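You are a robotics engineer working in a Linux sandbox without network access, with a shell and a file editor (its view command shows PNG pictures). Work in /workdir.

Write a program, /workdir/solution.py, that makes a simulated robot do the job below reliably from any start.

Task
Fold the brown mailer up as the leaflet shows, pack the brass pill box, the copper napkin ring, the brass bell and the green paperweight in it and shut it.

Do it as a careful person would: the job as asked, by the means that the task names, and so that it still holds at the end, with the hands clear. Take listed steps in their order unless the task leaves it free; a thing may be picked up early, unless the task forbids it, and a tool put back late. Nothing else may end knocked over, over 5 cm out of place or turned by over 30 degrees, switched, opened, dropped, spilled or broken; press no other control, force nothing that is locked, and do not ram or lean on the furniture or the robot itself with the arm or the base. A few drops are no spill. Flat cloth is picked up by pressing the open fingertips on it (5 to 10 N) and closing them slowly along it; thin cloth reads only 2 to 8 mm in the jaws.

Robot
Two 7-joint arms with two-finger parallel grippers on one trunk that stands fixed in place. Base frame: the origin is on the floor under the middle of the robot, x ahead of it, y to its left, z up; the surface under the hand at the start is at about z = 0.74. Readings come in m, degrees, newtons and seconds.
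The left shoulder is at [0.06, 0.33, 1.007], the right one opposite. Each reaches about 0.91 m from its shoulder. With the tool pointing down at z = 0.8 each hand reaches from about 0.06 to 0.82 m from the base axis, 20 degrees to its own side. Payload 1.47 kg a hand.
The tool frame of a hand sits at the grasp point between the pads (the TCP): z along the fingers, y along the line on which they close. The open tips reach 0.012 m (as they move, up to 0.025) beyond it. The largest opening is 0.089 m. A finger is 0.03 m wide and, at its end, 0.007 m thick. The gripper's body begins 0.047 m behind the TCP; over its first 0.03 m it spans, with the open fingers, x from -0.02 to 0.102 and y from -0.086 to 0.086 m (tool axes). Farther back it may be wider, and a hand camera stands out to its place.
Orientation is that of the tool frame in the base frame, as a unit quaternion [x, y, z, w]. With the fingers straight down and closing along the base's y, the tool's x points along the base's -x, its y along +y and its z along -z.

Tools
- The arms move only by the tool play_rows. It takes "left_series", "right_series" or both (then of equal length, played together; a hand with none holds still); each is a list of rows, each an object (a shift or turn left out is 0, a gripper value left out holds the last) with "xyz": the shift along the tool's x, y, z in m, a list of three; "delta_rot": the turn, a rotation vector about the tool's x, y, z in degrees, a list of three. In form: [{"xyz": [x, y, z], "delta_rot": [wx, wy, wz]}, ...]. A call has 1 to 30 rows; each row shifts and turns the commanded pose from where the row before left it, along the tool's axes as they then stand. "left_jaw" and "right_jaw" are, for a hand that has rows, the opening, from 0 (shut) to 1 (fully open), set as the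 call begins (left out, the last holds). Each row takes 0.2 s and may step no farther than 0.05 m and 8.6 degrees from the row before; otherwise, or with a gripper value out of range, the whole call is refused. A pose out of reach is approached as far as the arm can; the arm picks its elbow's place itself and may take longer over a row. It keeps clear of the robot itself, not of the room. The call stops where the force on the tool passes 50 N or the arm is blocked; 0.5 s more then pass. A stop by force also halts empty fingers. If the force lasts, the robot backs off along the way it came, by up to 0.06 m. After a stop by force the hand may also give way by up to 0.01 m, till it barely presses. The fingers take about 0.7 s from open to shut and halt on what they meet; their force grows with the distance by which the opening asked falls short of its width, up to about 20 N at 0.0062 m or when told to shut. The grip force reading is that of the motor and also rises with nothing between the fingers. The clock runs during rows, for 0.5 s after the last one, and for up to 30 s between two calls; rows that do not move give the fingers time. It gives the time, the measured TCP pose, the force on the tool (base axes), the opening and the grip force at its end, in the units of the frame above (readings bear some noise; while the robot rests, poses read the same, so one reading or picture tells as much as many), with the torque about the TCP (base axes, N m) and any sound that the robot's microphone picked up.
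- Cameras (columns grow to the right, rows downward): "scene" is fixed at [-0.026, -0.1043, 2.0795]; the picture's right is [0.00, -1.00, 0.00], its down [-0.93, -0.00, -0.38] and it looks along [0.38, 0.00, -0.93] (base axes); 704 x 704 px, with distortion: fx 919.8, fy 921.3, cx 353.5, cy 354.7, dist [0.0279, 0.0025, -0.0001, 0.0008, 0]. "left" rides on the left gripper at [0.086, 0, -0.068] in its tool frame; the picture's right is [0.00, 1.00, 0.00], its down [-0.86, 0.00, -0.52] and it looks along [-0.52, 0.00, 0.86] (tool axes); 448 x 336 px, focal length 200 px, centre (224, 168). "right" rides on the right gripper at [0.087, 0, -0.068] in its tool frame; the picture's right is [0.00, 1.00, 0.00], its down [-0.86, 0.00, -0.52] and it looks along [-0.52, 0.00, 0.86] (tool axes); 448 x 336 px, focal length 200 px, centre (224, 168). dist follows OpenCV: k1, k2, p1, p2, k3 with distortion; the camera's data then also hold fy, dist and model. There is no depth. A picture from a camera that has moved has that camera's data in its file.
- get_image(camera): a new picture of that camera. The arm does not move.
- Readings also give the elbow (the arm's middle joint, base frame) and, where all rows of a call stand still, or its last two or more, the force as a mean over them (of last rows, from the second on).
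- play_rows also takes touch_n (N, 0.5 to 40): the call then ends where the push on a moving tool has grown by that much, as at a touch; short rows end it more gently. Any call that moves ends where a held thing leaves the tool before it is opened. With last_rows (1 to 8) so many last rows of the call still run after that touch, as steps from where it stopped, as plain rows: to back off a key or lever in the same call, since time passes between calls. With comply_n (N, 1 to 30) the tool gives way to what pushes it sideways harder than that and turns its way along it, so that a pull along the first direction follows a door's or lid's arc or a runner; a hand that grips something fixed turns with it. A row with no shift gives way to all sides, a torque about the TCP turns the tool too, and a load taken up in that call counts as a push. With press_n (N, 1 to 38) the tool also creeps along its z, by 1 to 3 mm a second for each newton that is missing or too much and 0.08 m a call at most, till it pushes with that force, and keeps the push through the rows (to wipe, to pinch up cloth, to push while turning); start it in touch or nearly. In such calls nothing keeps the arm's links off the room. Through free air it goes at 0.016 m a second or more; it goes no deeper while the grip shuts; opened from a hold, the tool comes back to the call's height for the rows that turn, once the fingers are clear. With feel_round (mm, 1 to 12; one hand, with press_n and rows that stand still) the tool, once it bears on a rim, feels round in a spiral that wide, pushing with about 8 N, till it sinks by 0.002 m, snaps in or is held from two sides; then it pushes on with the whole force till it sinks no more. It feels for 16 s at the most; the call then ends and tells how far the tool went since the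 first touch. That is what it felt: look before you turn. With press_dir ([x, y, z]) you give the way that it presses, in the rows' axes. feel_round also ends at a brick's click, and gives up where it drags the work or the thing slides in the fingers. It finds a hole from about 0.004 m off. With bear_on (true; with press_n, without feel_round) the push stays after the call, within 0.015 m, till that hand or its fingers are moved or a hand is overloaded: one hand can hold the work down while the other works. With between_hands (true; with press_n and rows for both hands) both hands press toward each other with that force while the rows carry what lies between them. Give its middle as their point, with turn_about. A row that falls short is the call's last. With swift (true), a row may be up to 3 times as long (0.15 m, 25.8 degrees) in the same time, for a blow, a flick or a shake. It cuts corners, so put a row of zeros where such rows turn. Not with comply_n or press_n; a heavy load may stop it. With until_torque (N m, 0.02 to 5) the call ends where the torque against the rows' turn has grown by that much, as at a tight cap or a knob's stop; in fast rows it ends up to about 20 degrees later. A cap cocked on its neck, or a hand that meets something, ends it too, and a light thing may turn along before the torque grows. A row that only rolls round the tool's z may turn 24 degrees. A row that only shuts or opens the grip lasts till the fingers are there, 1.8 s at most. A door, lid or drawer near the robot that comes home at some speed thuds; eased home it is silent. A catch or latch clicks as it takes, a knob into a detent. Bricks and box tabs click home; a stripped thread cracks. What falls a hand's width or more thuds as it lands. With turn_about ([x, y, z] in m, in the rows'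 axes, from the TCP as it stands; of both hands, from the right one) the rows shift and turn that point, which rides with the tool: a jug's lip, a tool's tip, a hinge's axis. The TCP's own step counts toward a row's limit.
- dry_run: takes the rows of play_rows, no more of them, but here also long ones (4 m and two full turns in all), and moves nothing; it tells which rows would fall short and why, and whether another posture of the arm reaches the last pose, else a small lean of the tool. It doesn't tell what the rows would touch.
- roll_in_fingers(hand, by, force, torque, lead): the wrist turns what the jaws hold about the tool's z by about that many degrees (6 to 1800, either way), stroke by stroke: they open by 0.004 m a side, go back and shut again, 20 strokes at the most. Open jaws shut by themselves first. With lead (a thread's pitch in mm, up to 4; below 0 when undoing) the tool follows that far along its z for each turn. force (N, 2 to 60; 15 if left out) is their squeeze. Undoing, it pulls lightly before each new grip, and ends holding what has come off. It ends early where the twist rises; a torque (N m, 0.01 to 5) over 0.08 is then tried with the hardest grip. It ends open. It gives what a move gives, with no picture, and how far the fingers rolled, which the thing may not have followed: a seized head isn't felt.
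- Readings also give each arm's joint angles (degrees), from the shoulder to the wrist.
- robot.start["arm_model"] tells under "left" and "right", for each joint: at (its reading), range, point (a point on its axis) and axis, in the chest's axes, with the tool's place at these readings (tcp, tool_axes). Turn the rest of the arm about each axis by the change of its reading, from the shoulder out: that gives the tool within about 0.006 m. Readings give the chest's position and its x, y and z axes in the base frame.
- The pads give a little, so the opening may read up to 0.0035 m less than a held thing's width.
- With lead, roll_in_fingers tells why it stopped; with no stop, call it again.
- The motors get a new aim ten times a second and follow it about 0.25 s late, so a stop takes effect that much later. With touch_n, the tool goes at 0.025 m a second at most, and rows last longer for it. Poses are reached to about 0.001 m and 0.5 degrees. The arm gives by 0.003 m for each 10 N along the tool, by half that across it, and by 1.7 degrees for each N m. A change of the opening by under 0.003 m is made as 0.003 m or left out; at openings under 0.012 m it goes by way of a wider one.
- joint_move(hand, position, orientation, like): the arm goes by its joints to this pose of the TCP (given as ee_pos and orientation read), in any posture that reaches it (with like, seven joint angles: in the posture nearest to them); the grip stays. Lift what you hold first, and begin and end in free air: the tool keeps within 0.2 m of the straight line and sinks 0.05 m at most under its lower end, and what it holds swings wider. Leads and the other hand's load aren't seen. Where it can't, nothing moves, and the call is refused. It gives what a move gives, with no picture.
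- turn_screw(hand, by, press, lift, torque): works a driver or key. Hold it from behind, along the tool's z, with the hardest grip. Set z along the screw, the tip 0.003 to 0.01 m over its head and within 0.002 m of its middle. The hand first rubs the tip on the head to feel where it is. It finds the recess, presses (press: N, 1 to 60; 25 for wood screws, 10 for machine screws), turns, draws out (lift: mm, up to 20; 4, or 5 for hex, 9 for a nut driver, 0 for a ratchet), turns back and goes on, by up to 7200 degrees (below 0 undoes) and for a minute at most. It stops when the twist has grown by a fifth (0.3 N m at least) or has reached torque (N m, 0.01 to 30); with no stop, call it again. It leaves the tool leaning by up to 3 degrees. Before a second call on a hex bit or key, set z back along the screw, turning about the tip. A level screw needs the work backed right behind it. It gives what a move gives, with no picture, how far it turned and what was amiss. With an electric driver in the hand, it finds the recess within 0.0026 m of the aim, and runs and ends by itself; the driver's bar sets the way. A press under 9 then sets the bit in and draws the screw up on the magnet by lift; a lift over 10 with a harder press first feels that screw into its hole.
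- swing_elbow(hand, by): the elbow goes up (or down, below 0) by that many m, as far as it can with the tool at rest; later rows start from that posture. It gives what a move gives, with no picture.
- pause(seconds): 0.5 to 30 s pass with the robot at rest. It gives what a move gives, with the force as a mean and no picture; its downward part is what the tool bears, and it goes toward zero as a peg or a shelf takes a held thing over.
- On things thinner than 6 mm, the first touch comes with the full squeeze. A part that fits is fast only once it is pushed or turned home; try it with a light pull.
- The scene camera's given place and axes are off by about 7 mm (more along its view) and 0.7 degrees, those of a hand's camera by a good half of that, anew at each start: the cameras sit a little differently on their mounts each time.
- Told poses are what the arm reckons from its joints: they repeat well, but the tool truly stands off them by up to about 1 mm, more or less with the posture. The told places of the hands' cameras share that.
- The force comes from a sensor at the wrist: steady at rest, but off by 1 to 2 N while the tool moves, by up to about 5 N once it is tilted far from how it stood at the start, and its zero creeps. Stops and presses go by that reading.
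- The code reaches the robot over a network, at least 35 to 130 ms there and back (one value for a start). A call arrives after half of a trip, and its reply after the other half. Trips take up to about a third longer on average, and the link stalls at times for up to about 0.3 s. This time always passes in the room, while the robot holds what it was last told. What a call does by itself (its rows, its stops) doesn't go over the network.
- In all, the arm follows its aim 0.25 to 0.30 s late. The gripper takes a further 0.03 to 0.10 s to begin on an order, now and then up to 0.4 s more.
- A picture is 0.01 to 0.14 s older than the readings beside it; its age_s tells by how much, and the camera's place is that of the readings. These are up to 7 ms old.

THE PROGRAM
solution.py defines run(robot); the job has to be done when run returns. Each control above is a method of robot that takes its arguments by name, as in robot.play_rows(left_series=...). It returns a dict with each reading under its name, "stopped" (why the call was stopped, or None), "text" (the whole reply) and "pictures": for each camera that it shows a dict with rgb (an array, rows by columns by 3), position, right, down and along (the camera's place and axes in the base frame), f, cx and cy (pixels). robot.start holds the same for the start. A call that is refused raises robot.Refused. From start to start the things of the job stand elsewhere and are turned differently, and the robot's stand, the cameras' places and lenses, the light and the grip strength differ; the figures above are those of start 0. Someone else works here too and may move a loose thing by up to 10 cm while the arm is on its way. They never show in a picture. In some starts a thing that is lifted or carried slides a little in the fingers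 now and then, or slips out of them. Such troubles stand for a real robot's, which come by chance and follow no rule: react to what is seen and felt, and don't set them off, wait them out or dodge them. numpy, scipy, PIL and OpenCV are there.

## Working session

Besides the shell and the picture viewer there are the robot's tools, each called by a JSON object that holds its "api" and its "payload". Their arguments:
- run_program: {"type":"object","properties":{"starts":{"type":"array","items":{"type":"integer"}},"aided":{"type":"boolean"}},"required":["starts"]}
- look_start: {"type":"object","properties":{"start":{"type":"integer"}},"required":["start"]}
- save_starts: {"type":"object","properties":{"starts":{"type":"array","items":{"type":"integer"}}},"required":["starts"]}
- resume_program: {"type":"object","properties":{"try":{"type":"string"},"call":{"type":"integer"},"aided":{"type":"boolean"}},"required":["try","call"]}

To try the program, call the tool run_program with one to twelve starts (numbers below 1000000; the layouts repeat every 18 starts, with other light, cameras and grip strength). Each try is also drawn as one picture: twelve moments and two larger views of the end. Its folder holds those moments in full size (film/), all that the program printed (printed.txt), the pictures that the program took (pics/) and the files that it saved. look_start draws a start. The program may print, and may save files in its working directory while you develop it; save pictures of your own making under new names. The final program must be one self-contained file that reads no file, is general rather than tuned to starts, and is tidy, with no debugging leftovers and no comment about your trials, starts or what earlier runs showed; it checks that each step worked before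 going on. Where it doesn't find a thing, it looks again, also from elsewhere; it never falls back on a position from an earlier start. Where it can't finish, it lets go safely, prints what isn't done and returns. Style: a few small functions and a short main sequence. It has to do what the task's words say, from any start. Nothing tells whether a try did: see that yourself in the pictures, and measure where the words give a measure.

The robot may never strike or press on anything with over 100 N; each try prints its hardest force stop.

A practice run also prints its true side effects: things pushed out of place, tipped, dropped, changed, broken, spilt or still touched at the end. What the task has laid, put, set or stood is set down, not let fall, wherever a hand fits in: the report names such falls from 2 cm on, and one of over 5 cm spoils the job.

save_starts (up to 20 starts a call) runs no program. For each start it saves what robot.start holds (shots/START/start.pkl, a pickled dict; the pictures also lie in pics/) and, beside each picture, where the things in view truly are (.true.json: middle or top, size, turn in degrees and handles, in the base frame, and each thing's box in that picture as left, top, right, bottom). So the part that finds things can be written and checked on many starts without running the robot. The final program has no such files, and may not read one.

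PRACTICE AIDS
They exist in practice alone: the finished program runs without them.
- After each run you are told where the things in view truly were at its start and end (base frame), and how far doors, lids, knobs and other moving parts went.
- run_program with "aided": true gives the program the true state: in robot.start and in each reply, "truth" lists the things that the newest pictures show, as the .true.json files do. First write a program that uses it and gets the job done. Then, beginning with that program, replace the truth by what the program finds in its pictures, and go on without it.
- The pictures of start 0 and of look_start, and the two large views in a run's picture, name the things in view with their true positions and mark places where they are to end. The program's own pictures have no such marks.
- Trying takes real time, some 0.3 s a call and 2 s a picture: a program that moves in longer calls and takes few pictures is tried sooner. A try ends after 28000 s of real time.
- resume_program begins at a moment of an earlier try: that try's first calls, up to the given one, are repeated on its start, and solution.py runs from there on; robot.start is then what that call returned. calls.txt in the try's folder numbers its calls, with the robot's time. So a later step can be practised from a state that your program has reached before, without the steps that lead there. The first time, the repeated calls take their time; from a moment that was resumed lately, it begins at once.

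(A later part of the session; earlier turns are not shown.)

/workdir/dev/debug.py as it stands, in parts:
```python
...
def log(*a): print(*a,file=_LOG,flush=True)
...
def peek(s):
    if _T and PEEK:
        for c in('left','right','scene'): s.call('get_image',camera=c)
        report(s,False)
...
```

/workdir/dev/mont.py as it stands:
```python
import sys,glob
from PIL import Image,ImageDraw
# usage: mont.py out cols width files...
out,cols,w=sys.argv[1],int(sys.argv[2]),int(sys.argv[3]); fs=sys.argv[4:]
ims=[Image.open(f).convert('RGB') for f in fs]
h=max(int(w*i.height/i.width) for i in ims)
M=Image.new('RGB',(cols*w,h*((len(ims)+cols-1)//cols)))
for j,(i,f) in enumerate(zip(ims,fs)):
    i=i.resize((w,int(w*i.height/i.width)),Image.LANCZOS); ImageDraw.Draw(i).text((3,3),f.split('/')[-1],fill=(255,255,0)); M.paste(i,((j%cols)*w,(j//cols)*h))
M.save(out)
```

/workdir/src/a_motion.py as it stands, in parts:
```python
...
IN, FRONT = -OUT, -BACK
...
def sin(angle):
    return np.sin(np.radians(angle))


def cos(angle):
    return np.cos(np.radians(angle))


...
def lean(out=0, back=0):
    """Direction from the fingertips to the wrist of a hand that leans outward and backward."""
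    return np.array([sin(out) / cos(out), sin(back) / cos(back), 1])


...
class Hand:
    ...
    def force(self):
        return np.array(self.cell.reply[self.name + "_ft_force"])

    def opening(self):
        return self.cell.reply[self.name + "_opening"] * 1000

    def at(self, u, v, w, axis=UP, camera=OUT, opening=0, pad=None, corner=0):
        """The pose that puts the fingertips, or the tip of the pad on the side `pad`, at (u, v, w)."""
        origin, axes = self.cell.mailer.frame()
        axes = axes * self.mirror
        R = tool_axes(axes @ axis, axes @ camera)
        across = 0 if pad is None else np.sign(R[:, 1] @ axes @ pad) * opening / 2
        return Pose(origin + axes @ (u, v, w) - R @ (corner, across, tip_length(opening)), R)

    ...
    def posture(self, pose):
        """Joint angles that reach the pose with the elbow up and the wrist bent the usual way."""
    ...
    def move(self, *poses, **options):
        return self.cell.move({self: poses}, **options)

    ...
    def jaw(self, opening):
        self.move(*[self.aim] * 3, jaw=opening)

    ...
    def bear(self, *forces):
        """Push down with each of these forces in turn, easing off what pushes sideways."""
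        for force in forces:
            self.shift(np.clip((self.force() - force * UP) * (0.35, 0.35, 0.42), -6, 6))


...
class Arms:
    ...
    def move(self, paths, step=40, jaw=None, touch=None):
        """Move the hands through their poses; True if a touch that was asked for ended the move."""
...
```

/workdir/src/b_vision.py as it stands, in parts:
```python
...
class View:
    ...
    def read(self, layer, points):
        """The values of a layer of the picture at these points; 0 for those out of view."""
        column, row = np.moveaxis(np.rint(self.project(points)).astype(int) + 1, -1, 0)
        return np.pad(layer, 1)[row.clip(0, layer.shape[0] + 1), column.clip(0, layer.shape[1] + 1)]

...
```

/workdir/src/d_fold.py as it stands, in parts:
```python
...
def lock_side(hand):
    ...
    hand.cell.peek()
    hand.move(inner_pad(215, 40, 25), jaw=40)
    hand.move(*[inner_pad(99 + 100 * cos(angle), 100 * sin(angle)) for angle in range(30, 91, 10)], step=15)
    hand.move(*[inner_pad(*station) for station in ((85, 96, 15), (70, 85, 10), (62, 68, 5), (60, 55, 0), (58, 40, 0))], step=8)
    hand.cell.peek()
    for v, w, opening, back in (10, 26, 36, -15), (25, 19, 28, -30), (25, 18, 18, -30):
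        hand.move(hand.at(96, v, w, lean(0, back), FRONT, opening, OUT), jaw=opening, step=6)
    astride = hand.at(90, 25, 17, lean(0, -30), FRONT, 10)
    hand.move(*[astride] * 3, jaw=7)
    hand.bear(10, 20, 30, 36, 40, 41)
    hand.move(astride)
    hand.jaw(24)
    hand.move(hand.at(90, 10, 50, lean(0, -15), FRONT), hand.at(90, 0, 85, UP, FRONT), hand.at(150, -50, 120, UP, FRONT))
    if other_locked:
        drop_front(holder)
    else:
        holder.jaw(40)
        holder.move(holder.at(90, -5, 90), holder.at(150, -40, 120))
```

```bash
cd /workdir; cat dev/debug.py dev/build.py dev/L; for f in e14 e15 e16 e17 e18 e19; do echo "--- $f"; cat dev/$f.py; done; echo; cat dev/lab2.py
```

```text
# ======== DEBUG
import pickle, json, sys, traceback
np.set_printoptions(precision=1,suppress=True,linewidth=200)
_T={}; _N=[0]; _LOG=open('log.txt','w'); _SHOTS=[]
TN={'front':'front wall','back':'back wall','lid':'lid','tuck':'tuck flap'}
for _s in('left','right'):
    for a,b in (('front ear','front ear'),('back ear','back ear'),('wing','lid wing'),('wall','outer wall'),('top','wall top'),('inner','inner wall')): TN[f'{_s} {a}']=f'{_s} {b}'
AB=lambda n:''.join(x[0] for x in TN[n].split())
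def log(*a): print(*a,file=_LOG,flush=True)
_call=Arms.call
def call(s,control,**a):
    _N[0]+=1
    st=[f for f in traceback.extract_stack() if f.name not in('call','play','move','both','jaw','shift','jump','<lambda>','pinch','bear','look','<listcomp>')][-1]
    try: r=_call(s,control,**a)
    except Trouble as e: log(_N[0],st.name,'REFUSED',e); raise
    for x in r.get('truth') or []: _T[x['name']]=dict(x,clock=s.reply['clock'])
    if control=='get_image':
        _SHOTS.append((_N[0],st.name,a['camera'],r['pictures'][a['camera']],r.get('truth'))); return r
    o,R=s.mailer.frame(); out=[]
    for h in s.hands:
        if h.name+'_series' in a or a.get('hand')==h.name or norm(h.force())>6:
            m=h.measured(); tip=(R.T@(m.p+m.R[:,2]*tip_length(h.opening())-o))*h.mirror
            out.append('%s %s F%s op%.1f J%s'%(h.name[0].upper(),tip,(R.T@h.force())*h.mirror,h.opening(),np.round(s.reply[h.name+'_joint angles'][2:]).astype(int)))
    log(' ',_N[0],st.name,'jm' if control=='joint_move' else '',re.sub(r' +',' ',' | '.join(out)).replace('[ ','['),(r['stopped'] or '')[:75],r.get('heard') or '','REACH' if 'out of reach' in r['text'] else '')
    return r
Arms.call=call
def true_pose(t):
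    return np.array(t['brown mailer']['centre'][:2])*1000,t['brown mailer']['yaw']
def report(s,est=True):
    m=s.mailer; fresh={n:_T['brown mailer '+t]['now'] for n,t in TN.items() if s.reply['clock']-_T.get('brown mailer '+t,{'clock':-99})['clock']<1.5}
    e=''
    if 'brown mailer' in _T: c,y=true_pose(_T); e='err %s %.1f tilt %s'%((m.frame()[1][:2,:2].T@(m.origin[:2]-c)),wrap(m.yaw-y),_T['brown mailer']['tilt'])
    log('  SEE' if est else '  PEEK',m.origin,'%.1f'%m.yaw,e,' '.join('%s=%s%s'%(AB(n),'%.0f/'%m.folds[n] if est else '','%.0f'%fresh[n] if n in fresh else '') for n in TN if (est and m.folds[n]) or abs(fresh.get(n,0))>1.5))
def peek(s):
    if _T and PEEK:
        for c in('left','right','scene'): s.call('get_image',camera=c)
        report(s,False)
Cell.peek=peek
_locate=Cell.locate
def locate(s,*a,**k):
    try: return _locate(s,*a,**k)
    finally: report(s)
Cell.locate=locate
def state(c,i):
    return dict(i=i,call=_N[0],mailer=c.mailer.numbers().tolist(),mounts=[h.mount.tolist() for h in c.hands],model=c.reply['arm_model'],wares=[w.tolist() for w in c.wares],bench=None if c.bench is None else c.bench.tolist())
def run(robot):
    c=Cell(robot); first=0; states=[]
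    for x in robot.start.get('truth') or []: _T[x['name']]=dict(x,clock=-50)
    if RESUME:
        first=RESUME['i']; _N[0]=RESUME['call']; c.mailer=Mailer(*RESUME['mailer']); c.wares=[np.array(w) for w in RESUME['wares']]; c.bench=np.array(RESUME['bench'])
        c.reply.setdefault('arm_model',RESUME['model'])
        for h,m in zip(c.hands,RESUME['mounts']): h.mount=np.array(m)
    try:
        for i,(name,step,arg,folds) in list(enumerate(plan(c)))[first:LAST+1]:
            log('==',i,name,'call',_N[0],'t',c.reply['clock']); states.append(state(c,i))
            if 'attempt' in globals():
                attempt(c,step,arg,folds); continue
            step(arg)
            if folds is not None: c.locate(c.mailer,c.mailer.folded(folds))
        states.append(state(c,i+1)); print('ok up to',i,'t',c.reply['clock'])
    except Trouble as e: print('TROUBLE in',i,name,':',str(e)[:150]); log('TROUBLE',e); c.peek()
    finally:
        json.dump(states,open('states.json','w')); pickle.dump(_SHOTS,open('shots.pkl','wb'))
# usage: build.py LAST [rundir step] ; 'final' -> no debug
import sys,glob,json,os
src=''.join(open(f).read() for f in sorted(glob.glob('/workdir/src/*.py')))
if sys.argv[1]!='final':
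    st=None
    if len(sys.argv)>2:
        d=glob.glob(f'/workdir/runs/{sys.argv[2]}*')[0]; st=[s for s in json.load(open(d+'/states.json')) if s['i']==int(sys.argv[3])][0]; print(os.path.basename(d),'call',st['call'])
    src+=f'\nLAST={sys.argv[1]}; PEEK={os.environ.get("PEEK",1)}; RESUME={st}\n'+open('/workdir/dev/debug.py').read()
else: src=''.join(l for l in src.splitlines(True) if '.peek()' not in l)
open('/workdir/solution.py','w').write(src); compile(src,'s','exec')
#!/bin/bash
# usage: L run [from-step]
d=$(ls -d /workdir/runs/$1* | head -1)
sed -n "/^== ${2:-}/,\$p" $d/log.txt | grep -v "look_from" | cut -c1-200
--- e14
def run(robot):
    g=G(robot); g.look('left','right')
    A=g.R; B=g.L; cams=[A.n,B.n]
    A.shift(0,0,70); A.set(cam='out',out=20).jm(60,-60,140)
    grab_front(g,A)
    B.set(cam='out',out=20)
    B.path([B.P(150,20,150)],jaw=0); B.path([B.P(116,30,125)])
    for v in (55,65,75,85,92):
        B.mv(116,v,125,step=10,tag=v); g.angles(cams)
    B.mv(116,30,125); B.mv(200,0,125); g.angles(cams)
    side2(g,A,B)
    roll4(g,A,B)
    drop_front(g,A); g.look('left','right','scene')
--- e15
def run(robot):
    g=G(robot); g.look('left','right','scene')
    A=g.R; B=g.L; cams=[A.n,B.n]
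    g.truth['brass bell']=dict(centre=[.392,-.377,.751],size=[.038])
    swing(A,A.set(cam='in',back=-13).P(200,-60,260))
    pack(g,A,'green paperweight',-31,27,2.5,260); pack(g,A,'brass bell',31,27)
    g.look('right'); swing(A,A.P(220,-40,150,cam='in')); g.look('left','right','scene')
--- e16
def run(robot):
    g=G(robot); A=g.R; A.set(op=42); A.P(0,0,0)
    g.pic('right'); p0,R0=g.cmd['right']
    def at(h,**k): A.path([(p0+UP*(h-6.5)/1000,R0)],**k)
    def shake():
        p,R=g.cmd['right']; A.path([(p+(0,.1,0),R@Rot.from_euler('z',20,degrees=True).as_matrix()),(p,R)]*2,tag='shake'); g.pic('right'); print(g.truth['brass bell'],A.pt())
    for h,op in ((28,0),(26,0),(24,0)):
        print('---',h,op)
        at(h); A.jaw(op,5,tag='grip'); g.pic('right'); at(h+15,tag='up'); shake(); at(h,step=5,tag='down'); A.jaw(60)
--- e17
def run(robot):
    g=G(robot); A=g.R; A.set(cam='front',back=-13,op=42); A.P(0,0,0)
    A.shift(0,0,20.5); A.jaw(0,4); A.shift(0,0,120); swing(A,A.P(60,-35,135)); A.path([A.P(31,15,100),A.P(31,27,75),A.P(31,27,35),A.P(31,27,30)],step=15); A.jaw(30)
    A.path([A.P(31,27,75),A.P(60,-35,135)]); swing(A,A.P(220,-40,150,cam='in')); g.look('left','right','scene')
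    wings(g)
--- e18
def run(robot):
    g=G(robot); A=g.R; B=g.L; g.look('left','right','scene')
    both(g,[lambda h:h.P(220,20,200,cam='in',out=30,back=0,ax=None)],step=40)
    hold_wall(g,A)
    tuck(g,B); shut(g,B)
--- e19
def run(robot):
    g=G(robot); A=g.R; B=g.L; g.look('left','right','scene'); cams=['left','right','scene']
    B.path([straddle(B,15,112,20,52,r=32)],jaw=52,tag=15); g.angles(cams)
    B.set(cam='out',op=52,pad=(0,1),back=-20); B.P(0,0,0); p=B.pt(); print(p)
    B.set(cam='out',op=72,pad=(0,1)); B.path([B.P(*(p-(0,0,2)))],jaw=72,tag='open'); g.angles(cams)
    for w in(70,66,62,59,56,53):
        B.mv(0,p[1]-3,w,tag=w); g.angles(cams)
    B.mv(0,p[1]-3,70,step=5); B.mv(0,p[1]-3,130,step=10); g.angles(cams)
    A.shift(20,0,50); robot.pause(seconds=10); g.angles(cams); robot.pause(seconds=20); g.angles(cams)

CAM={'out':(1,0,0),'in':(-1,0,0),'front':(0,-1,0),'back':(0,1,0)}
class H:
    def __init__(s,g,name):
        s.g=g; s.n=name; s.s=1 if name=='right' else -1; s.m=np.array([s.s,1,1]); s.o=np.zeros(3)
        s.kw=dict(out=0,back=0,cam='front',op=0,at=(0,0))
        if 'arm_model' in g.r.start: s.arm=Arm(g.r.start['arm_model'][name],np.array(g.r.start['chest position']))
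    def set(s,**kw): s.kw={**dict(out=0,back=0,cam='front',op=0,at=(0,0)),**kw}; return s
    def P(s,u,v,w,**kw):
        k={**s.kw,**kw}; g=s.g
        z=-np.array([np.tan(np.radians(k['out'])),np.tan(np.radians(k['back'])),1])
        if k.get('ax') is not None: z=-np.array(k['ax'],float)
        cam=CAM[k['cam']] if isinstance(k['cam'],str) else k['cam'] if np.ndim(k['cam']) else (cd(k['cam']),sd(k['cam']),0)
        R=g.M@frame(z*s.m,np.array(cam)*s.m)
        s.o=np.array([k['at'][0]/1000,s.s*k['at'][1]/1000,tip_len(k['op']/1000)])
        if k.get('pad') is not None: s.o[1]+=np.sign(R[:,1]@g.M@(np.array([*k['pad'],0])*s.m))*k['op']/2000
        return g.c+g.M@(np.array([u,v,w])*s.m)/1000-R@s.o,R
    def pt(s):
        p,R=s.g.pose(s.n); return s.g.M.T@(p+R@s.o-s.g.c)*1000*s.m
    def F(s): return s.g.M.T@s.g.force(s.n)*s.m
    def show(s,tag=''):
        L=s.g.last
        print(tag,s.n[0],s.pt().round(1),'F',s.F().round(1),'op',round(L[s.n+'_opening']*1000,1),'t',L['clock'],np.round(L[s.n+'_joint angles']).astype(int))
    def warn(s):
        for l in s.g.last['text'].split('\n'):
            if not re.match('(clock|left_|right_|chest|left joints|right joints|stop)',l): print('     !',l[-150:])
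    def path(s,poses,step=40,jaw=None,tag=None,turn=8,**kw):
        g=s.g; rows=[]; c=g.cmd[s.n]
        for p in poses:
            n=max(1,int(np.ceil(np.linalg.norm(p[0]-c[0])*1000/step)),int(np.ceil(np.degrees(Rot.from_matrix(c[1].T@p[1]).magnitude())/turn)))
            rows+=g.line(c,p,n); c=p
        r=g.play({s.n:rows},{} if jaw is None else {s.n:jaw/1000},**kw); s.warn()
        if 'out of reach' in g.last['text']: raise SystemError('reach')
        if tag is not None: s.show(tag)
        return r
    def mv(s,u,v,w,step=40,jaw=None,tag=None,touch_n=None,**kw):
        return s.path([s.P(u,v,w,**kw)],step,jaw,tag,**({'touch_n':touch_n} if touch_n else {}))
    def jm(s,u,v,w,**kw):
        pose=s.P(u,v,w,**kw); q=s.arm.best(pose,0); g=s.g
        rep=g.r.joint_move(hand=s.n,position=pose[0].tolist(),orientation=Rot.from_matrix(pose[1]).as_quat().tolist(),like=np.degrees(q).tolist())
        g.note(rep); g.cmd[s.n]=pose
        if rep['stopped']: print('jm',rep['stopped']); g.sync(s.n)
    def shift(s,du,dv,dw,**kw):
        p,R=s.g.cmd[s.n]; return s.path([(p+s.g.M@(np.array([du,dv,dw])*s.m)/1000,R)],**kw)
    def jaw(s,op,n=3,tag=None):
        s.g.play({s.n:[s.g.cmd[s.n]]*n},{s.n:op/1000}); s.warn()
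        if tag is not None: s.show(tag)
    def hold(s,u,v,N=35,top=40):
        s.path([s.P(u,v,top),s.P(u,v,12),s.P(u,v,6),s.P(u,v,1)]); s.held=(u,v)
        for want in (N*.9,N,N):
            s.shift(*((s.F()-(0,0,want))*(.6,.6,.5)))
        s.show('hold')
    def release(s,top=40):
        s.path([s.P(*s.held,6),s.P(*s.held,top)],step=15)
class G(Rig):
    def __init__(s,robot):
        super().__init__(robot)
        if 'brown mailer' not in s.truth:
            for c in('left','right','scene'): s.pic(c)
        s.c,s.M=s.box(); s.L=H(s,'left'); s.R=H(s,'right')
    def look(s,*cams):
        s.angles(cams or ('left','right')); s.c,s.M=s.box()
def split(h,pose):
    p,R=pose; z=R[:,2]; a=np.cross(-UP,z); tilt=a/max(np.linalg.norm(a),1e-9)*np.arccos(np.clip(-z[2],-1,1))
    x=Rot.from_rotvec(-tilt).apply(R[:,0]); d=p[:2]-(.06,-.33*h.s)
    return np.r_[p,tilt,(np.arctan2(x[1],x[0])-np.arctan2(d[1],d[0])+np.pi)%(2*np.pi)-np.pi]
def join(h,s):
    d=s[:2]-(.06,-.33*h.s); a=s[6]+np.arctan2(d[1],d[0])
    return s[:3],Rot.from_rotvec(s[3:6]).as_matrix()@frame(-UP,(np.cos(a),np.sin(a),0))
def swing(h,pose,**kw):
    a,b=split(h,h.g.cmd[h.n]),split(h,pose)
    n=int(max(np.linalg.norm((b-a)[:3])/.035,(np.linalg.norm((b-a)[3:])+np.linalg.norm((b-a)[:2])*2)/.13))+1
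    h.path([join(h,a+(b-a)*t) for t in np.arange(1,n+1)/n],**kw)
def both(g,fs,jaw=None,tag=None,step=15):
    rows={}
    for h in(g.L,g.R): rows[h.n]=[]
    c={h.n:g.cmd[h.n] for h in(g.L,g.R)}
    for f in fs:
        p={h.n:f(h) for h in(g.L,g.R)}
        n=max(max(1,int(np.ceil(np.linalg.norm(p[k][0]-c[k][0])*1000/step)),int(np.ceil(np.degrees(Rot.from_matrix(c[k][1].T@p[k][1]).magnitude())/8))) for k in p)
        for k in p: rows[k]+=g.line(c[k],p[k],n)
        c=p
    g.play(rows,{} if jaw is None else {k:jaw/1000 for k in rows}); g.L.warn()
    if 'out of reach' in g.last['text']: raise SystemError('reach')
    if tag is not None: g.L.show(tag); g.R.show(tag)
```

```bash
cd /workdir; dev/L 073 8 | cut -c1-230; ls runs/073_start0 runs/073_start0/pics | head -80
```

```text
== 8 lock the right wall call 200 t 312.7
  201 lock_side jm R [248.4 0.2 111.7] F[-0.2 0.2 0.2] op88.8 J[-13 130 35 51 154]   
  202 clamp_ears  L [96.8 0. 80. ] F[0.1 -0.5 -0.2] op88.8 J[-8 124 9 38 111]   
  203 clamp_ears  L [96.2 0.5 64.5] F[0.8 -0.7 3.9] op88.4 J[-8 124 10 35 110]   
  204 clamp_ears  L [95. 2.2 61.2] F[0.3 -0.1 5.3] op75.5 J[-8 125 9 34 111]   
  205 clamp_ears  L [92.8 2.4 58.6] F[1.1 0.2 5. ] op64.4 J[-8 126 8 32 112]   
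  206 clamp_ears  L [88. 2.6 54. ] F[0.5 -0.4 4.3] op51.1 J[-9 127 7 30 114]   
  207 clamp_ears  L [82.5 3.2 51.3] F[-0.1 -0.6 5.4] op42.5 J[-9 127 7 28 115]   
  208 clamp_ears  L [76.8 3.8 47.4] F[-0.3 -0.2 6.2] op31.1 J[-9 128 6 26 116]   
  209 clamp_ears  L [70. 5. 44.4] F[-0.6 -0.1 6.2] op25.5 J[-9 128 5 25 118]   
  210 clamp_ears  L [69.9 5.4 42.7] F[0.2 -0.4 11.4] op23.7 J[-9 128 6 24 117]   
  PEEK [503.3  -9.5 740. ] -89.7 err [ 0.4 -0.7] 0.3 tilt 0 fw=92 bw=88 l=3 lfe=110 lbe=108 llw=22
  214 lock_side  L [69.7 5.5 42.4] F[0.1 -0.3 11.2] op23.7 J[-9 128 6 24 117] | R [233.5 -0.3 31.2] F[0. 0.1 0.4] op39.6 J[-10 131 44 42 146]   
  215 lock_side  L [69.7 5.2 42.3] F[0.1 -0.7 10.9] op23.7 J[-9 128 6 24 117] | R [117.5 -0.3 93.3] F[0.6 0.2 0.8] op39.6 J[-6 128 32 41 173]   
  216 lock_side  L [69.6 4.8 42.4] F[0. -1.1 11.5] op23.7 J[-9 128 6 24 117] | R [77.2 0.1 42.8] F[-0.8 0.2 4.8] op41.1 J[-67 116 50 56 175]   
  PEEK [503.3  -9.5 740. ] -89.7 err [ 0.4 -0.7] 0.3 tilt 0 fw=92 bw=88 l=3 lfe=110 lbe=109 llw=21 rfe=90 rbe=90 row=90 rwt=70 riw=58
  220 lock_side  L [69.6 5.1 42.3] F[0.1 -0.7 10.9] op23.7 J[-9 128 6 24 117] | R [77.3 10.6 27.3] F[-0.7 0.8 2.5] op36.3 J[-66 127 60 34 170]   
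  221 lock_side  L [69.7 5.2 42.1] F[-0.2 -0.2 10.1] op23.7 J[-9 128 6 24 117] | R [81.9 24.5 19.2] F[-1.8 -0.4 1.6] op28.1 J[-55 131 80 10 156]   
  222 lock_side  L [69.8 5.1 42. ] F[-0.2 -0.7 10.6] op23.7 J[-9 128 6 24 117] | R [86.7 24.3 18.6] F[-3.1 1.2 -0.1] op18.5 J[-55 131 81 10 155]   
  223 lock_side  L [69.7 5.1 41.8] F[-0.5 -0.4 10.1] op24.1 J[-9 128 6 24 117] | R [89.7 25. 18.8] F[-2.3 0.8 3.2] op9.6 J[-54 131 82 9 153]   
  224 lock_side  L [69.7 5. 41.8] F[-0.8 -0. 9.3] op24.1 J[-9 128 6 24 117] | R [89.7 25.1 18.7] F[-1.8 -1.7 9.8] op9.6 J[-55 131 84 10 152]   
  225 lock_side  L [69.7 5. 41.7] F[-0.5 -0.3 10.1] op24.1 J[-9 128 6 24 117] | R [90. 25.7 16.1] F[-1.2 -0.4 13.1] op9.6 J[-54 131 85 9 151]   
  226 lock_side  L [69.8 4.9 41.7] F[-0.4 -0.2 9.8] op24.1 J[-9 128 6 24 117] | R [89.9 25.7 15.1] F[-0.6 -5. 25.2] op9.6 J[-54 130 86 9 151]   
  227 lock_side  L [69.8 4.8 41.7] F[-0.3 -0.1 9.5] op24.1 J[-9 128 5 24 117] | R [89.6 25.6 14.4] F[-1.5 -2.6 34. ] op9.6 J[-54 130 85 10 152]   
  228 lock_side  L [69.8 4.7 41.7] F[-0.4 0.1 9.4] op24.1 J[-9 128 5 24 117] | R [89.6 25.5 14. ] F[-1. -1.3 39.8] op10.0 J[-54 130 84 10 152]   
  229 lock_side  L [69.9 4.7 41.6] F[-0.5 -0.3 9.3] op24.1 J[-9 128 5 24 117] | R [89.7 25.2 13.6] F[-1.2 -1. 39.6] op10.0 J[-54 130 84 10 152]   
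  230 lock_side  L [69.8 5. 41.6] F[-0.2 -0.4 9.8] op24.1 J[-9 128 6 24 117] | R [90.5 23.2 13.9] F[-3.9 0.3 0.7] op9.6 J[-55 131 81 11 155]   
  231 lock_side  L [69.6 4.8 41.4] F[-0.6 -0.5 9.8] op24.1 J[-9 128 6 24 117] | R [89.8 25.1 17.5] F[-1.6 0.8 0.7] op24.1 J[-55 131 82 10 154]   
  232 lock_side  L [69.8 5. 39.9] F[-0.1 -0. 7.2] op24.1 J[-9 128 5 24 117] | R [150.2 -51. 120.3] F[0. 0.5 0.6] op24.1 J[-96 130 47 65 168]   
  233 lock_side  L [67.3 6.7 47.9] F[-1.7 -0. 5.6] op40.7 J[-9 128 5 24 118]   
  234 lock_side  L [150.2 -40. 119.5] F[0.3 -0.2 0. ] op38.9 J[-12 130 1 48 115]   
  SEE [500.6 -12.6 740. ] -90.6 err [ 0.6 -0.4] 0.4 tilt 0 fw=65/65 bw=59/ lfe=82/80 lbe=79/78 llw=19/20 rfe=87/80 rbe=77/78 row=50/50 rwt=0/41 riw=0/64
runs/073_start0:
calls.txt
film
film.png
log.txt
pics
printed.txt
shots.pkl
solution.py
states.json

runs/073_start0/pics:
129_right.json
129_right.png
144_left.json
144_left.png
145_right.json
145_right.png
146_scene.json
146_scene.png
152_left.json
152_left.png
153_right.json
153_right.png
154_scene.json
154_scene.png
169_left.json
169_left.png
170_right.json
170_right.png
190_left.json
190_left.png
191_right.json
191_right.png
211_left.json
211_left.png
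212_right.json
212_right.png
219_left.json
219_left.png
220_right.json
220_right.png
221_scene.json
221_scene.png
225_left.json
225_left.png
226_right.json
226_right.png
227_scene.json
227_scene.png
235_left.json
235_left.png
236_right.json
236_right.png
248_left.json
248_left.png
249_right.json
249_right.png
250_scene.json
250_scene.png
254_left.json
254_left.png
255_right.json
255_right.png
256_scene.json
256_scene.png
276_left.json
276_left.png
277_right.json
277_right.png
```

```bash
cd /workdir; ls runs/073_start0/pics | grep png | tail -14; tail -5 runs/073_start0/calls.txt; python3 dev/mont.py /tmp/m.png 3 448 runs/073_start0/pics/{248_left,249_right,254_left,255_right,276_left,277_right}.png; grep -n "tab u\|click\|^sq\|^[0-9][0-9] " runs/051*/printed.txt runs/056*/printed.txt | cut -c1-220 | tail -60
```

```text
221_scene.png
225_left.png
226_right.png
227_scene.png
235_left.png
236_right.png
248_left.png
249_right.png
250_scene.png
254_left.png
255_right.png
256_scene.png
276_left.png
277_right.png
235 356.9 s play_rows
236 358.1 s joint_move
237 360.9 s joint_move
238 361.0 s get_image
239 361.1 s get_image
runs/051_start17/printed.txt:2:     [89.9, 69.5, 109.3] [0, 0, 0] tab u 85.41 w 2.98 T [ 0.12 -0.11  0.  ] 0.0
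runs/051_start17/printed.txt:4:     [89.9, 69.5, 109.3] [0, 0, 0] tab u 85.41 w 2.98 T [ 0.09 -0.13  0.01] 21.6
runs/051_start17/printed.txt:6:65 r [89.8  0.1 65.1] F [-0.8 -0.7 -0.2] op 0.0 t 245.9
runs/051_start17/printed.txt:7:     [89.9, 69.5, 109.3] [0, 0, 0] tab u 85.41 w 2.98 T [ 0.12 -0.13  0.01] 21.1
runs/051_start17/printed.txt:8:63 r [89.7 -0.  63.6] F [-0.9 -0.7 -0.3] op 0.0 t 246.8
runs/051_start17/printed.txt:9:     [89.9, 69.5, 109.3] [0, 0, 0] tab u 85.41 w 2.98 T [ 0.12 -0.13  0.01] 21.3
runs/051_start17/printed.txt:10:61 r [89.6  0.1 63.2] F [-0.1 -2.8  4.9] op 0.0 t 247.7
runs/051_start17/printed.txt:11:     [89.8, 69.5, 109.3] [0, 0, 0] tab u 85.41 w 2.99 T [ 0.09 -0.11  0.  ] 21.5
runs/051_start17/printed.txt:12:59 r [89.5  0.4 62.9] F [ 0.5 -4.7  9.3] op 0.0 t 248.6
runs/051_start17/printed.txt:13:     [89.8, 69.8, 109.1] [0, 0, 0] tab u 85.50 w 2.95 T [ 0.08 -0.14  0.01] 21.9
runs/051_start17/printed.txt:14:57 r [89.3  0.9 62.8] F [ 1.1 -6.  14.1] op 0.0 t 249.5
runs/051_start17/printed.txt:15:     [89.8, 70.2, 108.7] [0, 0, 0] tab u 85.49 w 2.91 T [ 0.05 -0.14  0.02] 22.0
runs/051_start17/printed.txt:16:55 r [89.3  1.1 62.9] F [ 1.5 -7.4 18.7] op 0.0 t 250.4
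runs/051_start17/printed.txt:17:     [89.8, 70.6, 108.3] [0, 0, 0] tab u 85.47 w 2.86 T [ 0.01 -0.15  0.03] 22.2
runs/051_start17/printed.txt:18:53 r [89.3  1.1 62.8] F [ 1.9 -8.5 21.4] op 0.0 t 251.3
runs/051_start17/printed.txt:19:     [89.7, 71.0, 107.9] [0, 0, 0] tab u 85.46 w 2.83 T [-0.01 -0.15  0.04] 22.2
runs/051_start17/printed.txt:20:51 r [89.3  1.1 62.7] F [  2.8 -10.7  26.1] op 0.0 t 252.2
runs/051_start17/printed.txt:21:     [89.7, 71.3, 107.6] [0, 0, 0] tab u 85.44 w 2.80 T [-0.06 -0.15  0.04] 21.5
runs/051_start17/printed.txt:22:49 r [89.2  1.2 62.6] F [  3.3 -12.9  31.2] op 0.0 t 253.0
runs/051_start17/printed.txt:23:     [89.7, 71.7, 107.3] [0, 0, 0] tab u 85.53 w 2.75 T [-0.09 -0.15  0.04] 22.0
runs/051_start17/printed.txt:24:     ! heard: click, click
runs/051_start17/printed.txt:25:47 r [87.8  1.3 60.4] F [  0.7 -11.6  30.6] op 0.0 t 253.9
runs/051_start17/printed.txt:26:     [90.4, 91.3, 89.1] [0, 0, 0] tab u 86.62 w 0.30 T [-0.2  -0.15  0.05] 22.7
runs/051_start17/printed.txt:27:     [89.5, 90.1, 89.2] [0, 0, 0] tab u 85.47 w 0.56 T [ 0.13 -0.09  0.01] 21.2
runs/056_start17/printed.txt:2:25 l [90.1 24.7 15.1] F [-0.1 -2.2 19.3] op 9.6 t 305.4
runs/056_start17/printed.txt:3:     [89.7, 80.4, 100.0] [0, 0, 0] tab u 86.71 w 1.70 T [ 0.12  0.13 -0.08] 14.0
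runs/056_start17/printed.txt:4:30 l [90.1 24.6 14.4] F [ 0.2 -2.8 25.1] op 9.6 t 306.3
runs/056_start17/printed.txt:5:     [89.6, 82.2, 98.2] [0, 0, 0] tab u 86.68 w 1.50 T [-0.06  0.18 -0.08] 13.9
runs/056_start17/printed.txt:6:36 l [90.1 24.8 13.8] F [-0.9 -1.6 30.4] op 9.6 t 307.1
runs/056_start17/printed.txt:7:     [89.6, 86.3, 94.2] [0, 0, 0] tab u 86.73 w 1.00 T [-0.3   0.2  -0.06] 14.1
runs/056_start17/printed.txt:8:40 l [89.9 24.6 13.3] F [-1.  -3.9 36.6] op 9.6 t 308.0
runs/056_start17/printed.txt:9:     [89.6, 90.3, 90.2] [0, 0, 0] tab u 86.71 w 0.51 T [-0.54  0.29  0.  ] 14.1
runs/056_start17/printed.txt:12:     [89.5, 90.3, 89.0] [0, 0, 0] tab u 85.47 w 0.54 T [-0.03  0.07  0.01] 0.1
```

View /tmp/m.png

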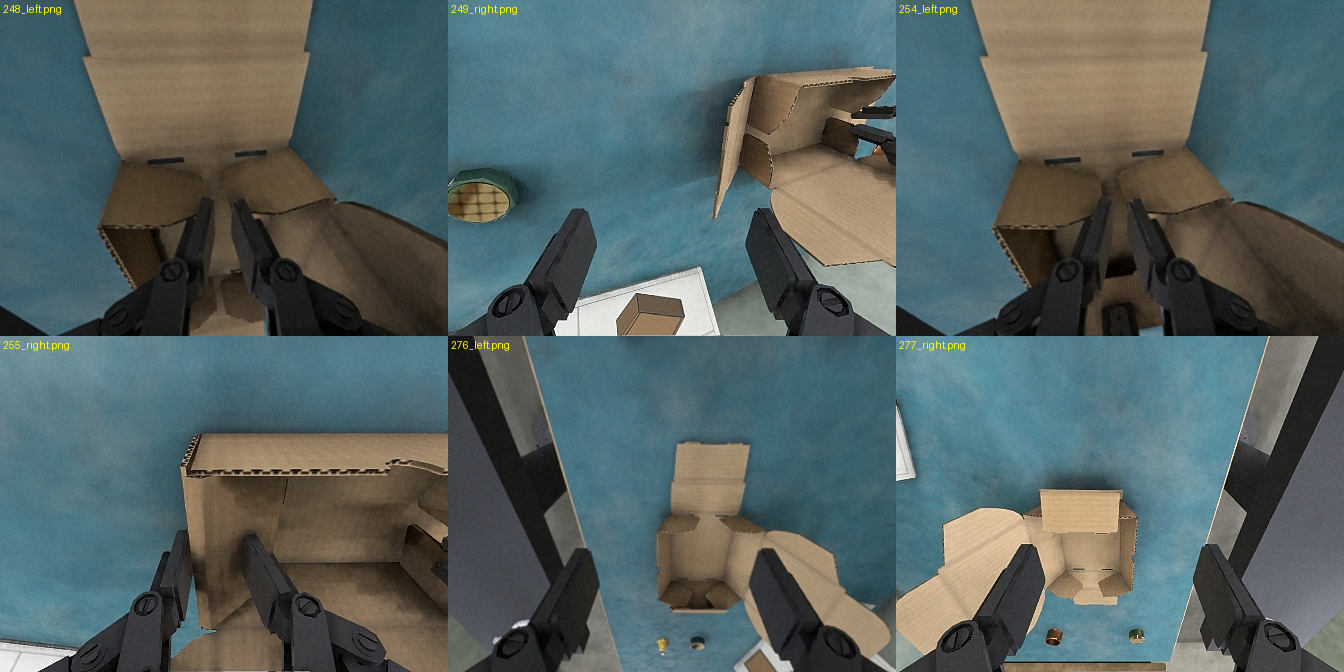

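```bash
cd /workdir; cat dev/k1.py; cat runs/056*/printed.txt | cut -c1-200 | head -14; cat > /tmp/k.py <<'E'
exec(open('/workdir/dev/k1.py').read())
for h in (R,):
  for u,v,w,o,b in ((225,0,110,25,0),(215,0,40,10,-10),(215,0,40,10,-20),(215,0,40,0,-20),(215,0,40,0,0),(185,0,50,10,-15),(99,0,100,10,-10),(99,0,100,10,-20),(99,0,100,20,0),(58,0,40,0,0),(58,0,40,0,-15),(90,25,17,0,-30),(90,25,17,0,-25)):
    print((u,v,w,o,b),h.posture(h.at(u,v,w,lean(o,b),FRONT,40,IN)).round())
E
python3 /tmp/k.py
```

```text
import pickle,glob
exec(''.join(open(f).read() for f in sorted(glob.glob('/workdir/src/*.py'))))
Rot=Rotation
exec(open('/workdir/dev/kin.py').read())
np.set_printoptions(precision=0,suppress=True,linewidth=170)
class Rb: start=pickle.load(open('/workdir/shots/0/start.pkl','rb'))
c=Cell(Rb()); L,R=c.hands
for h in c.hands: h.arm=Arm(Rb.start['arm_model'][h.name],np.array(Rb.start['chest position']))
def J(h,pose,q0=None):
    like=np.radians([h.side*heading(pose.p-h.shoulder)+12,5,-12,115,0,65,h.tilt_and_roll(pose)[3]])
    q,e=h.arm.ik((pose.p/1000,pose.R),like if q0 is None else np.radians(q0),like)
    return np.degrees(q).round().astype(int) if e<2e-3 else None
   ANG fw=88 lbe=90 lfe=90 liw=100 llw=-4 low=90 lwt=80 rfe=90 riw=89 row=90 rwt=90 [0.489, -0.046, 0.741] -91.0 0
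25 l [90.1 24.7 15.1] F [-0.1 -2.2 19.3] op 9.6 t 305.4
     [89.7, 80.4, 100.0] [0, 0, 0] tab u 86.71 w 1.70 T [ 0.12  0.13 -0.08] 14.0
30 l [90.1 24.6 14.4] F [ 0.2 -2.8 25.1] op 9.6 t 306.3
     [89.6, 82.2, 98.2] [0, 0, 0] tab u 86.68 w 1.50 T [-0.06  0.18 -0.08] 13.9
36 l [90.1 24.8 13.8] F [-0.9 -1.6 30.4] op 9.6 t 307.1
     [89.6, 86.3, 94.2] [0, 0, 0] tab u 86.73 w 1.00 T [-0.3   0.2  -0.06] 14.1
40 l [89.9 24.6 13.3] F [-1.  -3.9 36.6] op 9.6 t 308.0
     [89.6, 90.3, 90.2] [0, 0, 0] tab u 86.71 w 0.51 T [-0.54  0.29  0.  ] 14.1
   resync left [-0.0016  0.0005 -0.0032]
   resync left [ 0.0006 -0.0016 -0.0068]
     [89.5, 90.3, 89.0] [0, 0, 0] tab u 85.47 w 0.54 T [-0.03  0.07  0.01] 0.1
   ANG fw=89 lbe=90 lfe=90 liw=89 llw=-4 low=90 lwt=90 row=90 rwt=90 [0.488, -0.046, 0.741] -91.0 0
   resync left [-0.0001  0.0007  0.0392]
(225, 0, 110, 25, 0) [ 12.   5. -12. 131.  35.  50. 155.]
(215, 0, 40, 10, -10) [ 24.   8. -12. 143.  28.  20. 167.]
(215, 0, 40, 10, -20) [ 61.  11. -42. 146.  66.  10. 139.]
(215, 0, 40, 0, -20) [ 86.  18. -64. 147.  51.  10. 157.]
(215, 0, 40, 0, 0) [  17.   12.   -5.  132.    2.   36. -169.]
(185, 0, 50, 10, -15) [ 39.   7. -21. 146.  32.  13. 169.]
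(99, 0, 100, 10, -10) [  36.    4.  -12.  136.   12.   28. -165.]
(99, 0, 100, 10, -20) [  38.    1.  -12.  144.    1.   12. -154.]
(99, 0, 100, 20, 0) [ 60.  12. -42. 128.  40.  44. 169.]
(58, 0, 40, 0, 0) [  41.   21.  -12.  119.    7.   40. -155.]
(58, 0, 40, 0, -15) [  43.   15.  -12.  133.  -14.   20. -135.]
(90, 25, 17, 0, -30) [ 27.  19.  -4. 132. -86.  10. -73.]
(90, 25, 17, 0, -25) [ 24.  19.  -2. 133. -64.  10. -96.]
```

```bash
cd /workdir; python3 - <<'E'
s=open('src/d_fold.py').read()
s=s.replace("""    hand.move(*[astride] * 3, jaw=7)
    hand.bear(10, 20, 30, 36, 40, 41)
    hand.move(astride)
    hand.jaw(24)
""","""    hand.move(*[astride] * 3, jaw=9.5)
    for f in (10, 20, 30, 36, 42, 46):
        hand.bear(f)
        hand.cell.peek()
    hand.move(astride)
    hand.cell.peek()
    hand.jaw(24)
    hand.cell.peek()
""")
open('src/d_fold.py','w').write(s)
s=open('dev/debug.py').read()
s=s.replace("op%.1f J%s'%(h.name[0].upper(),tip,(R.T@h.force())*h.mirror,h.opening(),","op%.1f/%.0f J%s'%(h.name[0].upper(),tip,(R.T@h.force())*h.mirror,h.opening(),s.reply[h.name+'_grip_force'],")
open('dev/debug.py','w').write(s)
E
python3 dev/build.py 8 073 8
```

```text
073_start0 call 200
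```

{"api": "resume_program", "payload": {"try": "073_start0", "call": 200, "aided": true}}

```text
start 0: the program ran to its end; ended at 364 s after 63 calls; force stops 0; side effects: none; picture: runs/074_start0/film.png
truly, at the start (base frame, m): brown mailer middle [0.401, -0.052, 0.741], turned -106.0 degrees; brass pill box middle [0.395, 0.271, 0.751], turned 98.0 degrees; brown mailer inside top [0.405, -0.053, 0.743], turned -106.0 degrees; copper napkin ring middle [0.628, 0.167, 0.753], turned 48.0 degrees; brass bell middle [0.435, -0.343, 0.756], turned -148.0 degrees; green paperweight middle [0.519, -0.374, 0.749], turned -49.0 degrees; brown mailer right back ear middle [0.453, -0.187, 0.741], turned to 0.0 degrees (shut 90.0, open 0.0); brown mailer right lid wing middle [0.542, -0.198, 0.741], turned to 0.0 degrees (shut 90.0, open 0.0); brown mailer right wall top middle [0.359, -0.201, 0.741], turned to 0.0 degrees (shut 90.0, open 0.0); brown mailer right inner wall middle [0.35, -0.231, 0.741], turned to 0.0 degrees (shut 90.0, open 0.0); brown mailer right outer wall middle [0.368, -0.17, 0.741], turned to -0.0 degrees (shut 90.0, open 0.0); brown mailer back wall middle [0.486, -0.075, 0.741], turned to -0.0 degrees (shut 90.0, open 0.0); brown mailer lid middle [0.569, -0.099, 0.741], turned to -0.0 degrees (shut 90.0, open 0.0); brown mailer left inner wall middle [0.451, 0.128, 0.741], turned to 0.0 degrees (shut 90.0, open 0.0); brown mailer left wall top middle [0.442, 0.097, 0.741], turned to 0.0 degrees (shut 90.0, open 0.0); brown mailer left outer wall middle [0.434, 0.066, 0.741], turned to -0.0 degrees (shut 90.0, open 0.0)
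truly, at the end (base frame, m): brown mailer middle [0.501, -0.012, 0.741], turned -90.0 degrees; brass pill box middle [0.393, 0.351, 0.751], turned 112.0 degrees; brown mailer inside top [0.505, -0.012, 0.743], turned -90.0 degrees; copper napkin ring middle [0.631, 0.351, 0.753], turned 65.0 degrees; brass bell middle [0.418, -0.388, 0.756], turned -156.0 degrees; green paperweight middle [0.519, -0.374, 0.749], turned -49.0 degrees; brown mailer right inner wall middle [0.501, -0.117, 0.805], turned to 64.2 degrees (shut 90.0, open 0.0); brown mailer right wall top middle [0.501, -0.143, 0.789], turned to 40.9 degrees (shut 90.0, open 0.0); brown mailer right front ear middle [0.454, -0.106, 0.777], turned to 80.5 degrees (shut 90.0, open 0.0); brown mailer left front ear middle [0.454, 0.082, 0.777], turned to 80.4 degrees (shut 90.0, open 0.0); brown mailer right outer wall middle [0.501, -0.124, 0.764], turned to 49.4 degrees (shut 90.0, open 0.0); brown mailer right lid wing middle [0.621, -0.116, 0.841], turned to -0.5 degrees (shut 90.0, open 0.0); brown mailer left lid wing middle [0.615, 0.09, 0.845], turned to 19.6 degrees (shut 90.0, open 0.0); brown mailer left inner wall middle [0.502, 0.175, 0.743], turned to 0.3 degrees (shut 90.0, open 0.0); brown mailer right back ear middle [0.553, -0.108, 0.779], turned to 77.7 degrees (shut 90.0, open 0.0); brown mailer left wall top middle [0.502, 0.143, 0.742], turned to 0.4 degrees (shut 90.0, open 0.0)
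truly, parts that move: brown mailer right back ear turns from 90 (shut) to 0 (open) degrees: 0 at the start, 0 to 153 on the way, 77.7 at the end; brown mailer right lid wing turns from 90 (shut) to 0 (open) degrees: 0 at the start, -5.3 to 1.4 on the way, -0.5 at the end; brown mailer right wall top turns from 90 (shut) to 0 (open) degrees: 0 at the start, -0.1 to 75.1 on the way, 40.9 at the end; brown mailer right inner wall turns from 90 (shut) to 0 (open) degrees: 0 at the start, 0 to 109.7 on the way, 64.2 at the end; brown mailer right outer wall turns from 90 (shut) to 0 (open) degrees: -0 at the start, -1.4 to 89.9 on the way, 49.4 at the end; brown mailer back wall turns from 90 (shut) to 0 (open) degrees: -0 at the start, -0 to 90.4 on the way, 57.3 at the end; brown mailer lid turns from 90 (shut) to 0 (open) degrees: -0 at the start, -0.1 to 6.3 on the way, 2.5 at the end; brown mailer left inner wall turns from 90 (shut) to 0 (open) degrees: 0 at the start, 0 to 0.3 on the way, 0.3 at the end
ok up to 8 t 364.1
```

```bash
cd /workdir; dev/L 074 8 | sed 's/L \[[^|]*|//' | tail -n +13
```

```text
  214 lock_side   R [233.6 -0.7 31.6] F[0. 0.1 0.5] op40.0/0 J[-10 131 44 42 146]   
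  215 lock_side   R [117.7 -0.4 92.9] F[0.7 0.4 0.8] op39.6/0 J[-7 128 31 41 174]   
  216 lock_side   R [76.7 0. 42.6] F[-0.5 0.3 4.5] op41.1/1 J[-67 116 50 56 175]   
  PEEK [503.3  -9.5 740. ] -89.7 err [ 0.4 -0.7] 0.3 tilt 0 fw=92 bw=88 l=3 lfe=111 lbe=110 llw=21 rfe=90 rbe=90 row=90 rwt=70 riw=57
  220 lock_side   R [77.2 10. 27. ] F[-2.2 1.3 1.3] op35.5/1 J[-66 127 60 34 170]   
  221 lock_side   R [81.9 24.2 19.4] F[-2. 0.6 1.7] op27.8/1 J[-55 131 80 10 157]   
  222 lock_side   R [85.9 24.7 18.3] F[-3.2 0.8 -0.5] op18.5/1 J[-55 131 82 10 154]   
  223 lock_side   R [88.6 25.1 18.4] F[-3.4 0.9 2.7] op11.1/3 J[-55 131 83 10 153]   
  224 lock_side   R [88.7 25.4 16.5] F[-2.5 0. 5.9] op11.1/3 J[-54 131 84 10 152]   
  PEEK [503.3  -9.5 740. ] -89.7 err [ 0.4 -1.7] -0.7 tilt 0 fw=92 bw=89 l=3 lfe=110 lbe=110 llw=21 rfe=90 row=90 rwt=70 riw=108
  228 lock_side   R [88.8 25.4 14.8] F[-0.8 -4. 15.6] op11.1/3 J[-54 130 84 10 152]   
  PEEK [503.3  -9.5 740. ] -89.7 err [ 0.4 -1.7] -0.7 tilt 0 fw=92 bw=89 l=3 lfe=110 lbe=110 llw=21 rfe=90 row=90 rwt=70 riw=108
  232 lock_side   R [88.8 25.2 13.8] F[-1.8 -2.4 28.3] op11.1/4 J[-54 130 83 10 153]   
  PEEK [503.3  -9.5 740. ] -89.7 err [ 0.4 -1.7] -0.7 tilt 0 fw=92 bw=89 lfe=110 lbe=110 llw=21 rfe=90 row=90 rwt=70 riw=108
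  236 lock_side   R [88.8 25. 13.3] F[-1.4 -3.7 37.1] op11.1/3 J[-54 130 82 10 154]   
  PEEK [503.3  -9.5 740. ] -89.7 err [ 0.4 -1.7] -0.7 tilt 0 fw=92 bw=89 lfe=109 lbe=110 llw=21 rfe=90 row=90 rwt=70 riw=108
  240 lock_side   R [88.8 24.5 13. ] F[-2.5 -1.4 39.5] op11.1/3 J[-54 130 82 11 154]   
  PEEK [503.3  -9.5 740. ] -89.7 err [ 0.4 -1.7] -0.7 tilt 0 fw=92 bw=89 lfe=109 lbe=110 llw=21 rfe=90 row=90 rwt=70 riw=108
  244 lock_side   R [88.9 24.4 12.8] F[-2.5 0. 47.3] op11.5/4 J[-54 130 82 11 154]   
  PEEK [503.3  -9.5 740. ] -89.7 err [ 0.4 -1.7] -0.7 tilt 0 fw=92 bw=89 lfe=109 lbe=109 llw=21 rfe=90 row=90 rwt=70 riw=108
  248 lock_side   R [90.4 23.9 15.1] F[-2.9 0.3 -1.3] op10.7/4 J[-55 131 81 10 155]   
  PEEK [503.3  -9.5 740. ] -89.7 err [-1.6 -1.7] -0.7 tilt 0 fw=92 bw=89 lfe=107 lbe=108 llw=21 rfe=90 row=90 rwt=69 riw=110
  252 lock_side   R [90.1 24.7 17.4] F[-1.7 0.9 0.6] op24.1/0 J[-54 131 82 9 154]   
  PEEK [503.3  -9.5 740. ] -89.7 err [-1.6 -1.7] -0.7 tilt 0 fw=92 bw=90 lfe=107 lbe=108 llw=21 rfe=90 row=89 rwt=66 riw=104
  256 lock_side   R [150. -50.7 119.5] F[-0.1 0.2 0.6] op24.1/0 J[-96 130 47 65 168]   
  257 lock_side  L [66.5 7.2 48. ] F[-1.2 0.2 5.8] op41.4/0 J[-9 127 5 24 118]   
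  258 lock_side  L [149.8 -40. 120.5] F[0.1 0.1 0.5] op39.6/0 J[-12 130 0 48 116]   
  SEE [501.1 -12.3 740. ] -90.2 err [0.3 0.1] -0.2 tilt 0 fw=66/ bw=59/ lfe=83/80 lbe=80/78 llw=19/20 rfe=87/80 rbe=78/78 row=50/49 rwt=0/41 riw=0/64
```

```bash
cd /workdir; python3 - <<'E'
s=open('src/d_fold.py').read()
s=s.replace("jaw=9.5","jaw=7.5")
open('src/d_fold.py','w').write(s)
s=open('dev/debug.py').read()
s=s.replace("    log('  SEE' if est","""    for side in('left','right'):
        a=[fresh.get(f'{side} {n}',0) for n in('wall','top','inner')]; q=np.cumsum(a)
        if q[2]>250 and not est and not 88<a[1]<92: e+=' %s tab u %.2f w %.2f'%(a,93.2+cos(q)@[58,7,59],1.5+sin(q)@[58,7,59])
    log('  SEE' if est""")
open('dev/debug.py','w').write(s)
E
python3 dev/build.py 8 073 8
```

```text
073_start0 call 200
```

{"api": "resume_program", "payload": {"try": "073_start0", "call": 200, "aided": true}}

```text
start 0: the program ran to its end; ended at 364 s after 63 calls; force stops 0; side effects: none; picture: runs/075_start0/film.png
truly, at the start (base frame, m): brown mailer middle [0.401, -0.052, 0.741], turned -106.0 degrees; brass pill box middle [0.395, 0.271, 0.751], turned 98.0 degrees; brown mailer inside top [0.405, -0.053, 0.743], turned -106.0 degrees; copper napkin ring middle [0.628, 0.167, 0.753], turned 48.0 degrees; brass bell middle [0.435, -0.343, 0.756], turned -148.0 degrees; green paperweight middle [0.519, -0.374, 0.749], turned -49.0 degrees; brown mailer right back ear middle [0.453, -0.187, 0.741], turned to 0.0 degrees (shut 90.0, open 0.0); brown mailer right lid wing middle [0.542, -0.198, 0.741], turned to 0.0 degrees (shut 90.0, open 0.0); brown mailer right wall top middle [0.359, -0.201, 0.741], turned to 0.0 degrees (shut 90.0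, open 0.0); brown mailer right inner wall middle [0.35, -0.231, 0.741], turned to 0.0 degrees (shut 90.0, open 0.0); brown mailer right outer wall middle [0.368, -0.17, 0.741], turned to -0.0 degrees (shut 90.0, open 0.0); brown mailer back wall middle [0.486, -0.075, 0.741], turned to -0.0 degrees (shut 90.0, open 0.0); brown mailer lid middle [0.569, -0.099, 0.741], turned to -0.0 degrees (shut 90.0, open 0.0); brown mailer left inner wall middle [0.451, 0.128, 0.741], turned to 0.0 degrees (shut 90.0, open 0.0); brown mailer left wall top middle [0.442, 0.097, 0.741], turned to 0.0 degrees (shut 90.0, open 0.0); brown mailer left outer wall middle [0.434, 0.066, 0.741], turned to -0.0 degrees (shut 90.0, open 0.0)
truly, at the end (base frame, m): brown mailer middle [0.508, -0.003, 0.741], turned -91.0 degrees; brass pill box middle [0.393, 0.351, 0.751], turned 112.0 degrees; brown mailer inside top [0.512, -0.004, 0.743], turned -91.0 degrees; brass bell middle [0.418, -0.388, 0.756], turned -156.0 degrees; green paperweight middle [0.519, -0.374, 0.749], turned -49.0 degrees; brown mailer right lid wing middle [0.566, -0.108, 0.858], turned to -0.5 degrees (shut 90.0, open 0.0); brown mailer left lid wing middle [0.563, 0.097, 0.858], turned to 21.1 degrees (shut 90.0, open 0.0); brown mailer right wall top middle [0.505, -0.094, 0.799], turned to 91.4 degrees (shut 90.0, open 0.0); brown mailer tuck flap middle [0.567, -0.005, 0.94], turned to 1.3 degrees (shut 90.0, open 0.0); brown mailer left front ear middle [0.477, 0.092, 0.769], turned to 80.4 degrees (shut 90.0, open 0.0); brown mailer right outer wall middle [0.505, -0.097, 0.771], turned to 89.5 degrees (shut 90.0, open 0.0); brown mailer right inner wall middle [0.506, -0.09, 0.771], turned to 87.9 degrees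 (shut 90.0, open 0.0); brown mailer left inner wall middle [0.512, 0.183, 0.743], turned to 0.3 degrees (shut 90.0, open 0.0); brown mailer left wall top middle [0.511, 0.151, 0.742], turned to 0.4 degrees (shut 90.0, open 0.0); brown mailer left back ear middle [0.544, 0.091, 0.77], turned to 78.6 degrees (shut 90.0, open 0.0); brown mailer left outer wall middle [0.51, 0.119, 0.742], turned to 0.4 degrees (shut 90.0, open 0.0)
truly, parts that move: brown mailer right back ear turns from 90 (shut) to 0 (open) degrees: 0 at the start, 0 to 89.6 on the way, 89.6 at the end; brown mailer right lid wing turns from 90 (shut) to 0 (open) degrees: 0 at the start, -0.5 to 0 on the way, -0.5 at the end; brown mailer right wall top turns from 90 (shut) to 0 (open) degrees: 0 at the start, 0 to 92.7 on the way, 91.4 at the end; brown mailer right inner wall turns from 90 (shut) to 0 (open) degrees: 0 at the start, 0 to 110.8 on the way, 87.9 at the end; brown mailer right outer wall turns from 90 (shut) to 0 (open) degrees: -0 at the start, -0 to 90 on the way, 89.5 at the end; brown mailer back wall turns from 90 (shut) to 0 (open) degrees: -0 at the start, -0 to 89.8 on the way, 88 at the end; brown mailer lid turns from 90 (shut) to 0 (open) degrees: -0 at the start, -0 to 2.8 on the way, 2.2 at the end; brown mailer left inner wall turns from 90 (shut) to 0 (open) degrees: 0 at the start, 0 to 0.3 on the way, 0.3 at the end
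ok up to 8 t 363.8
```

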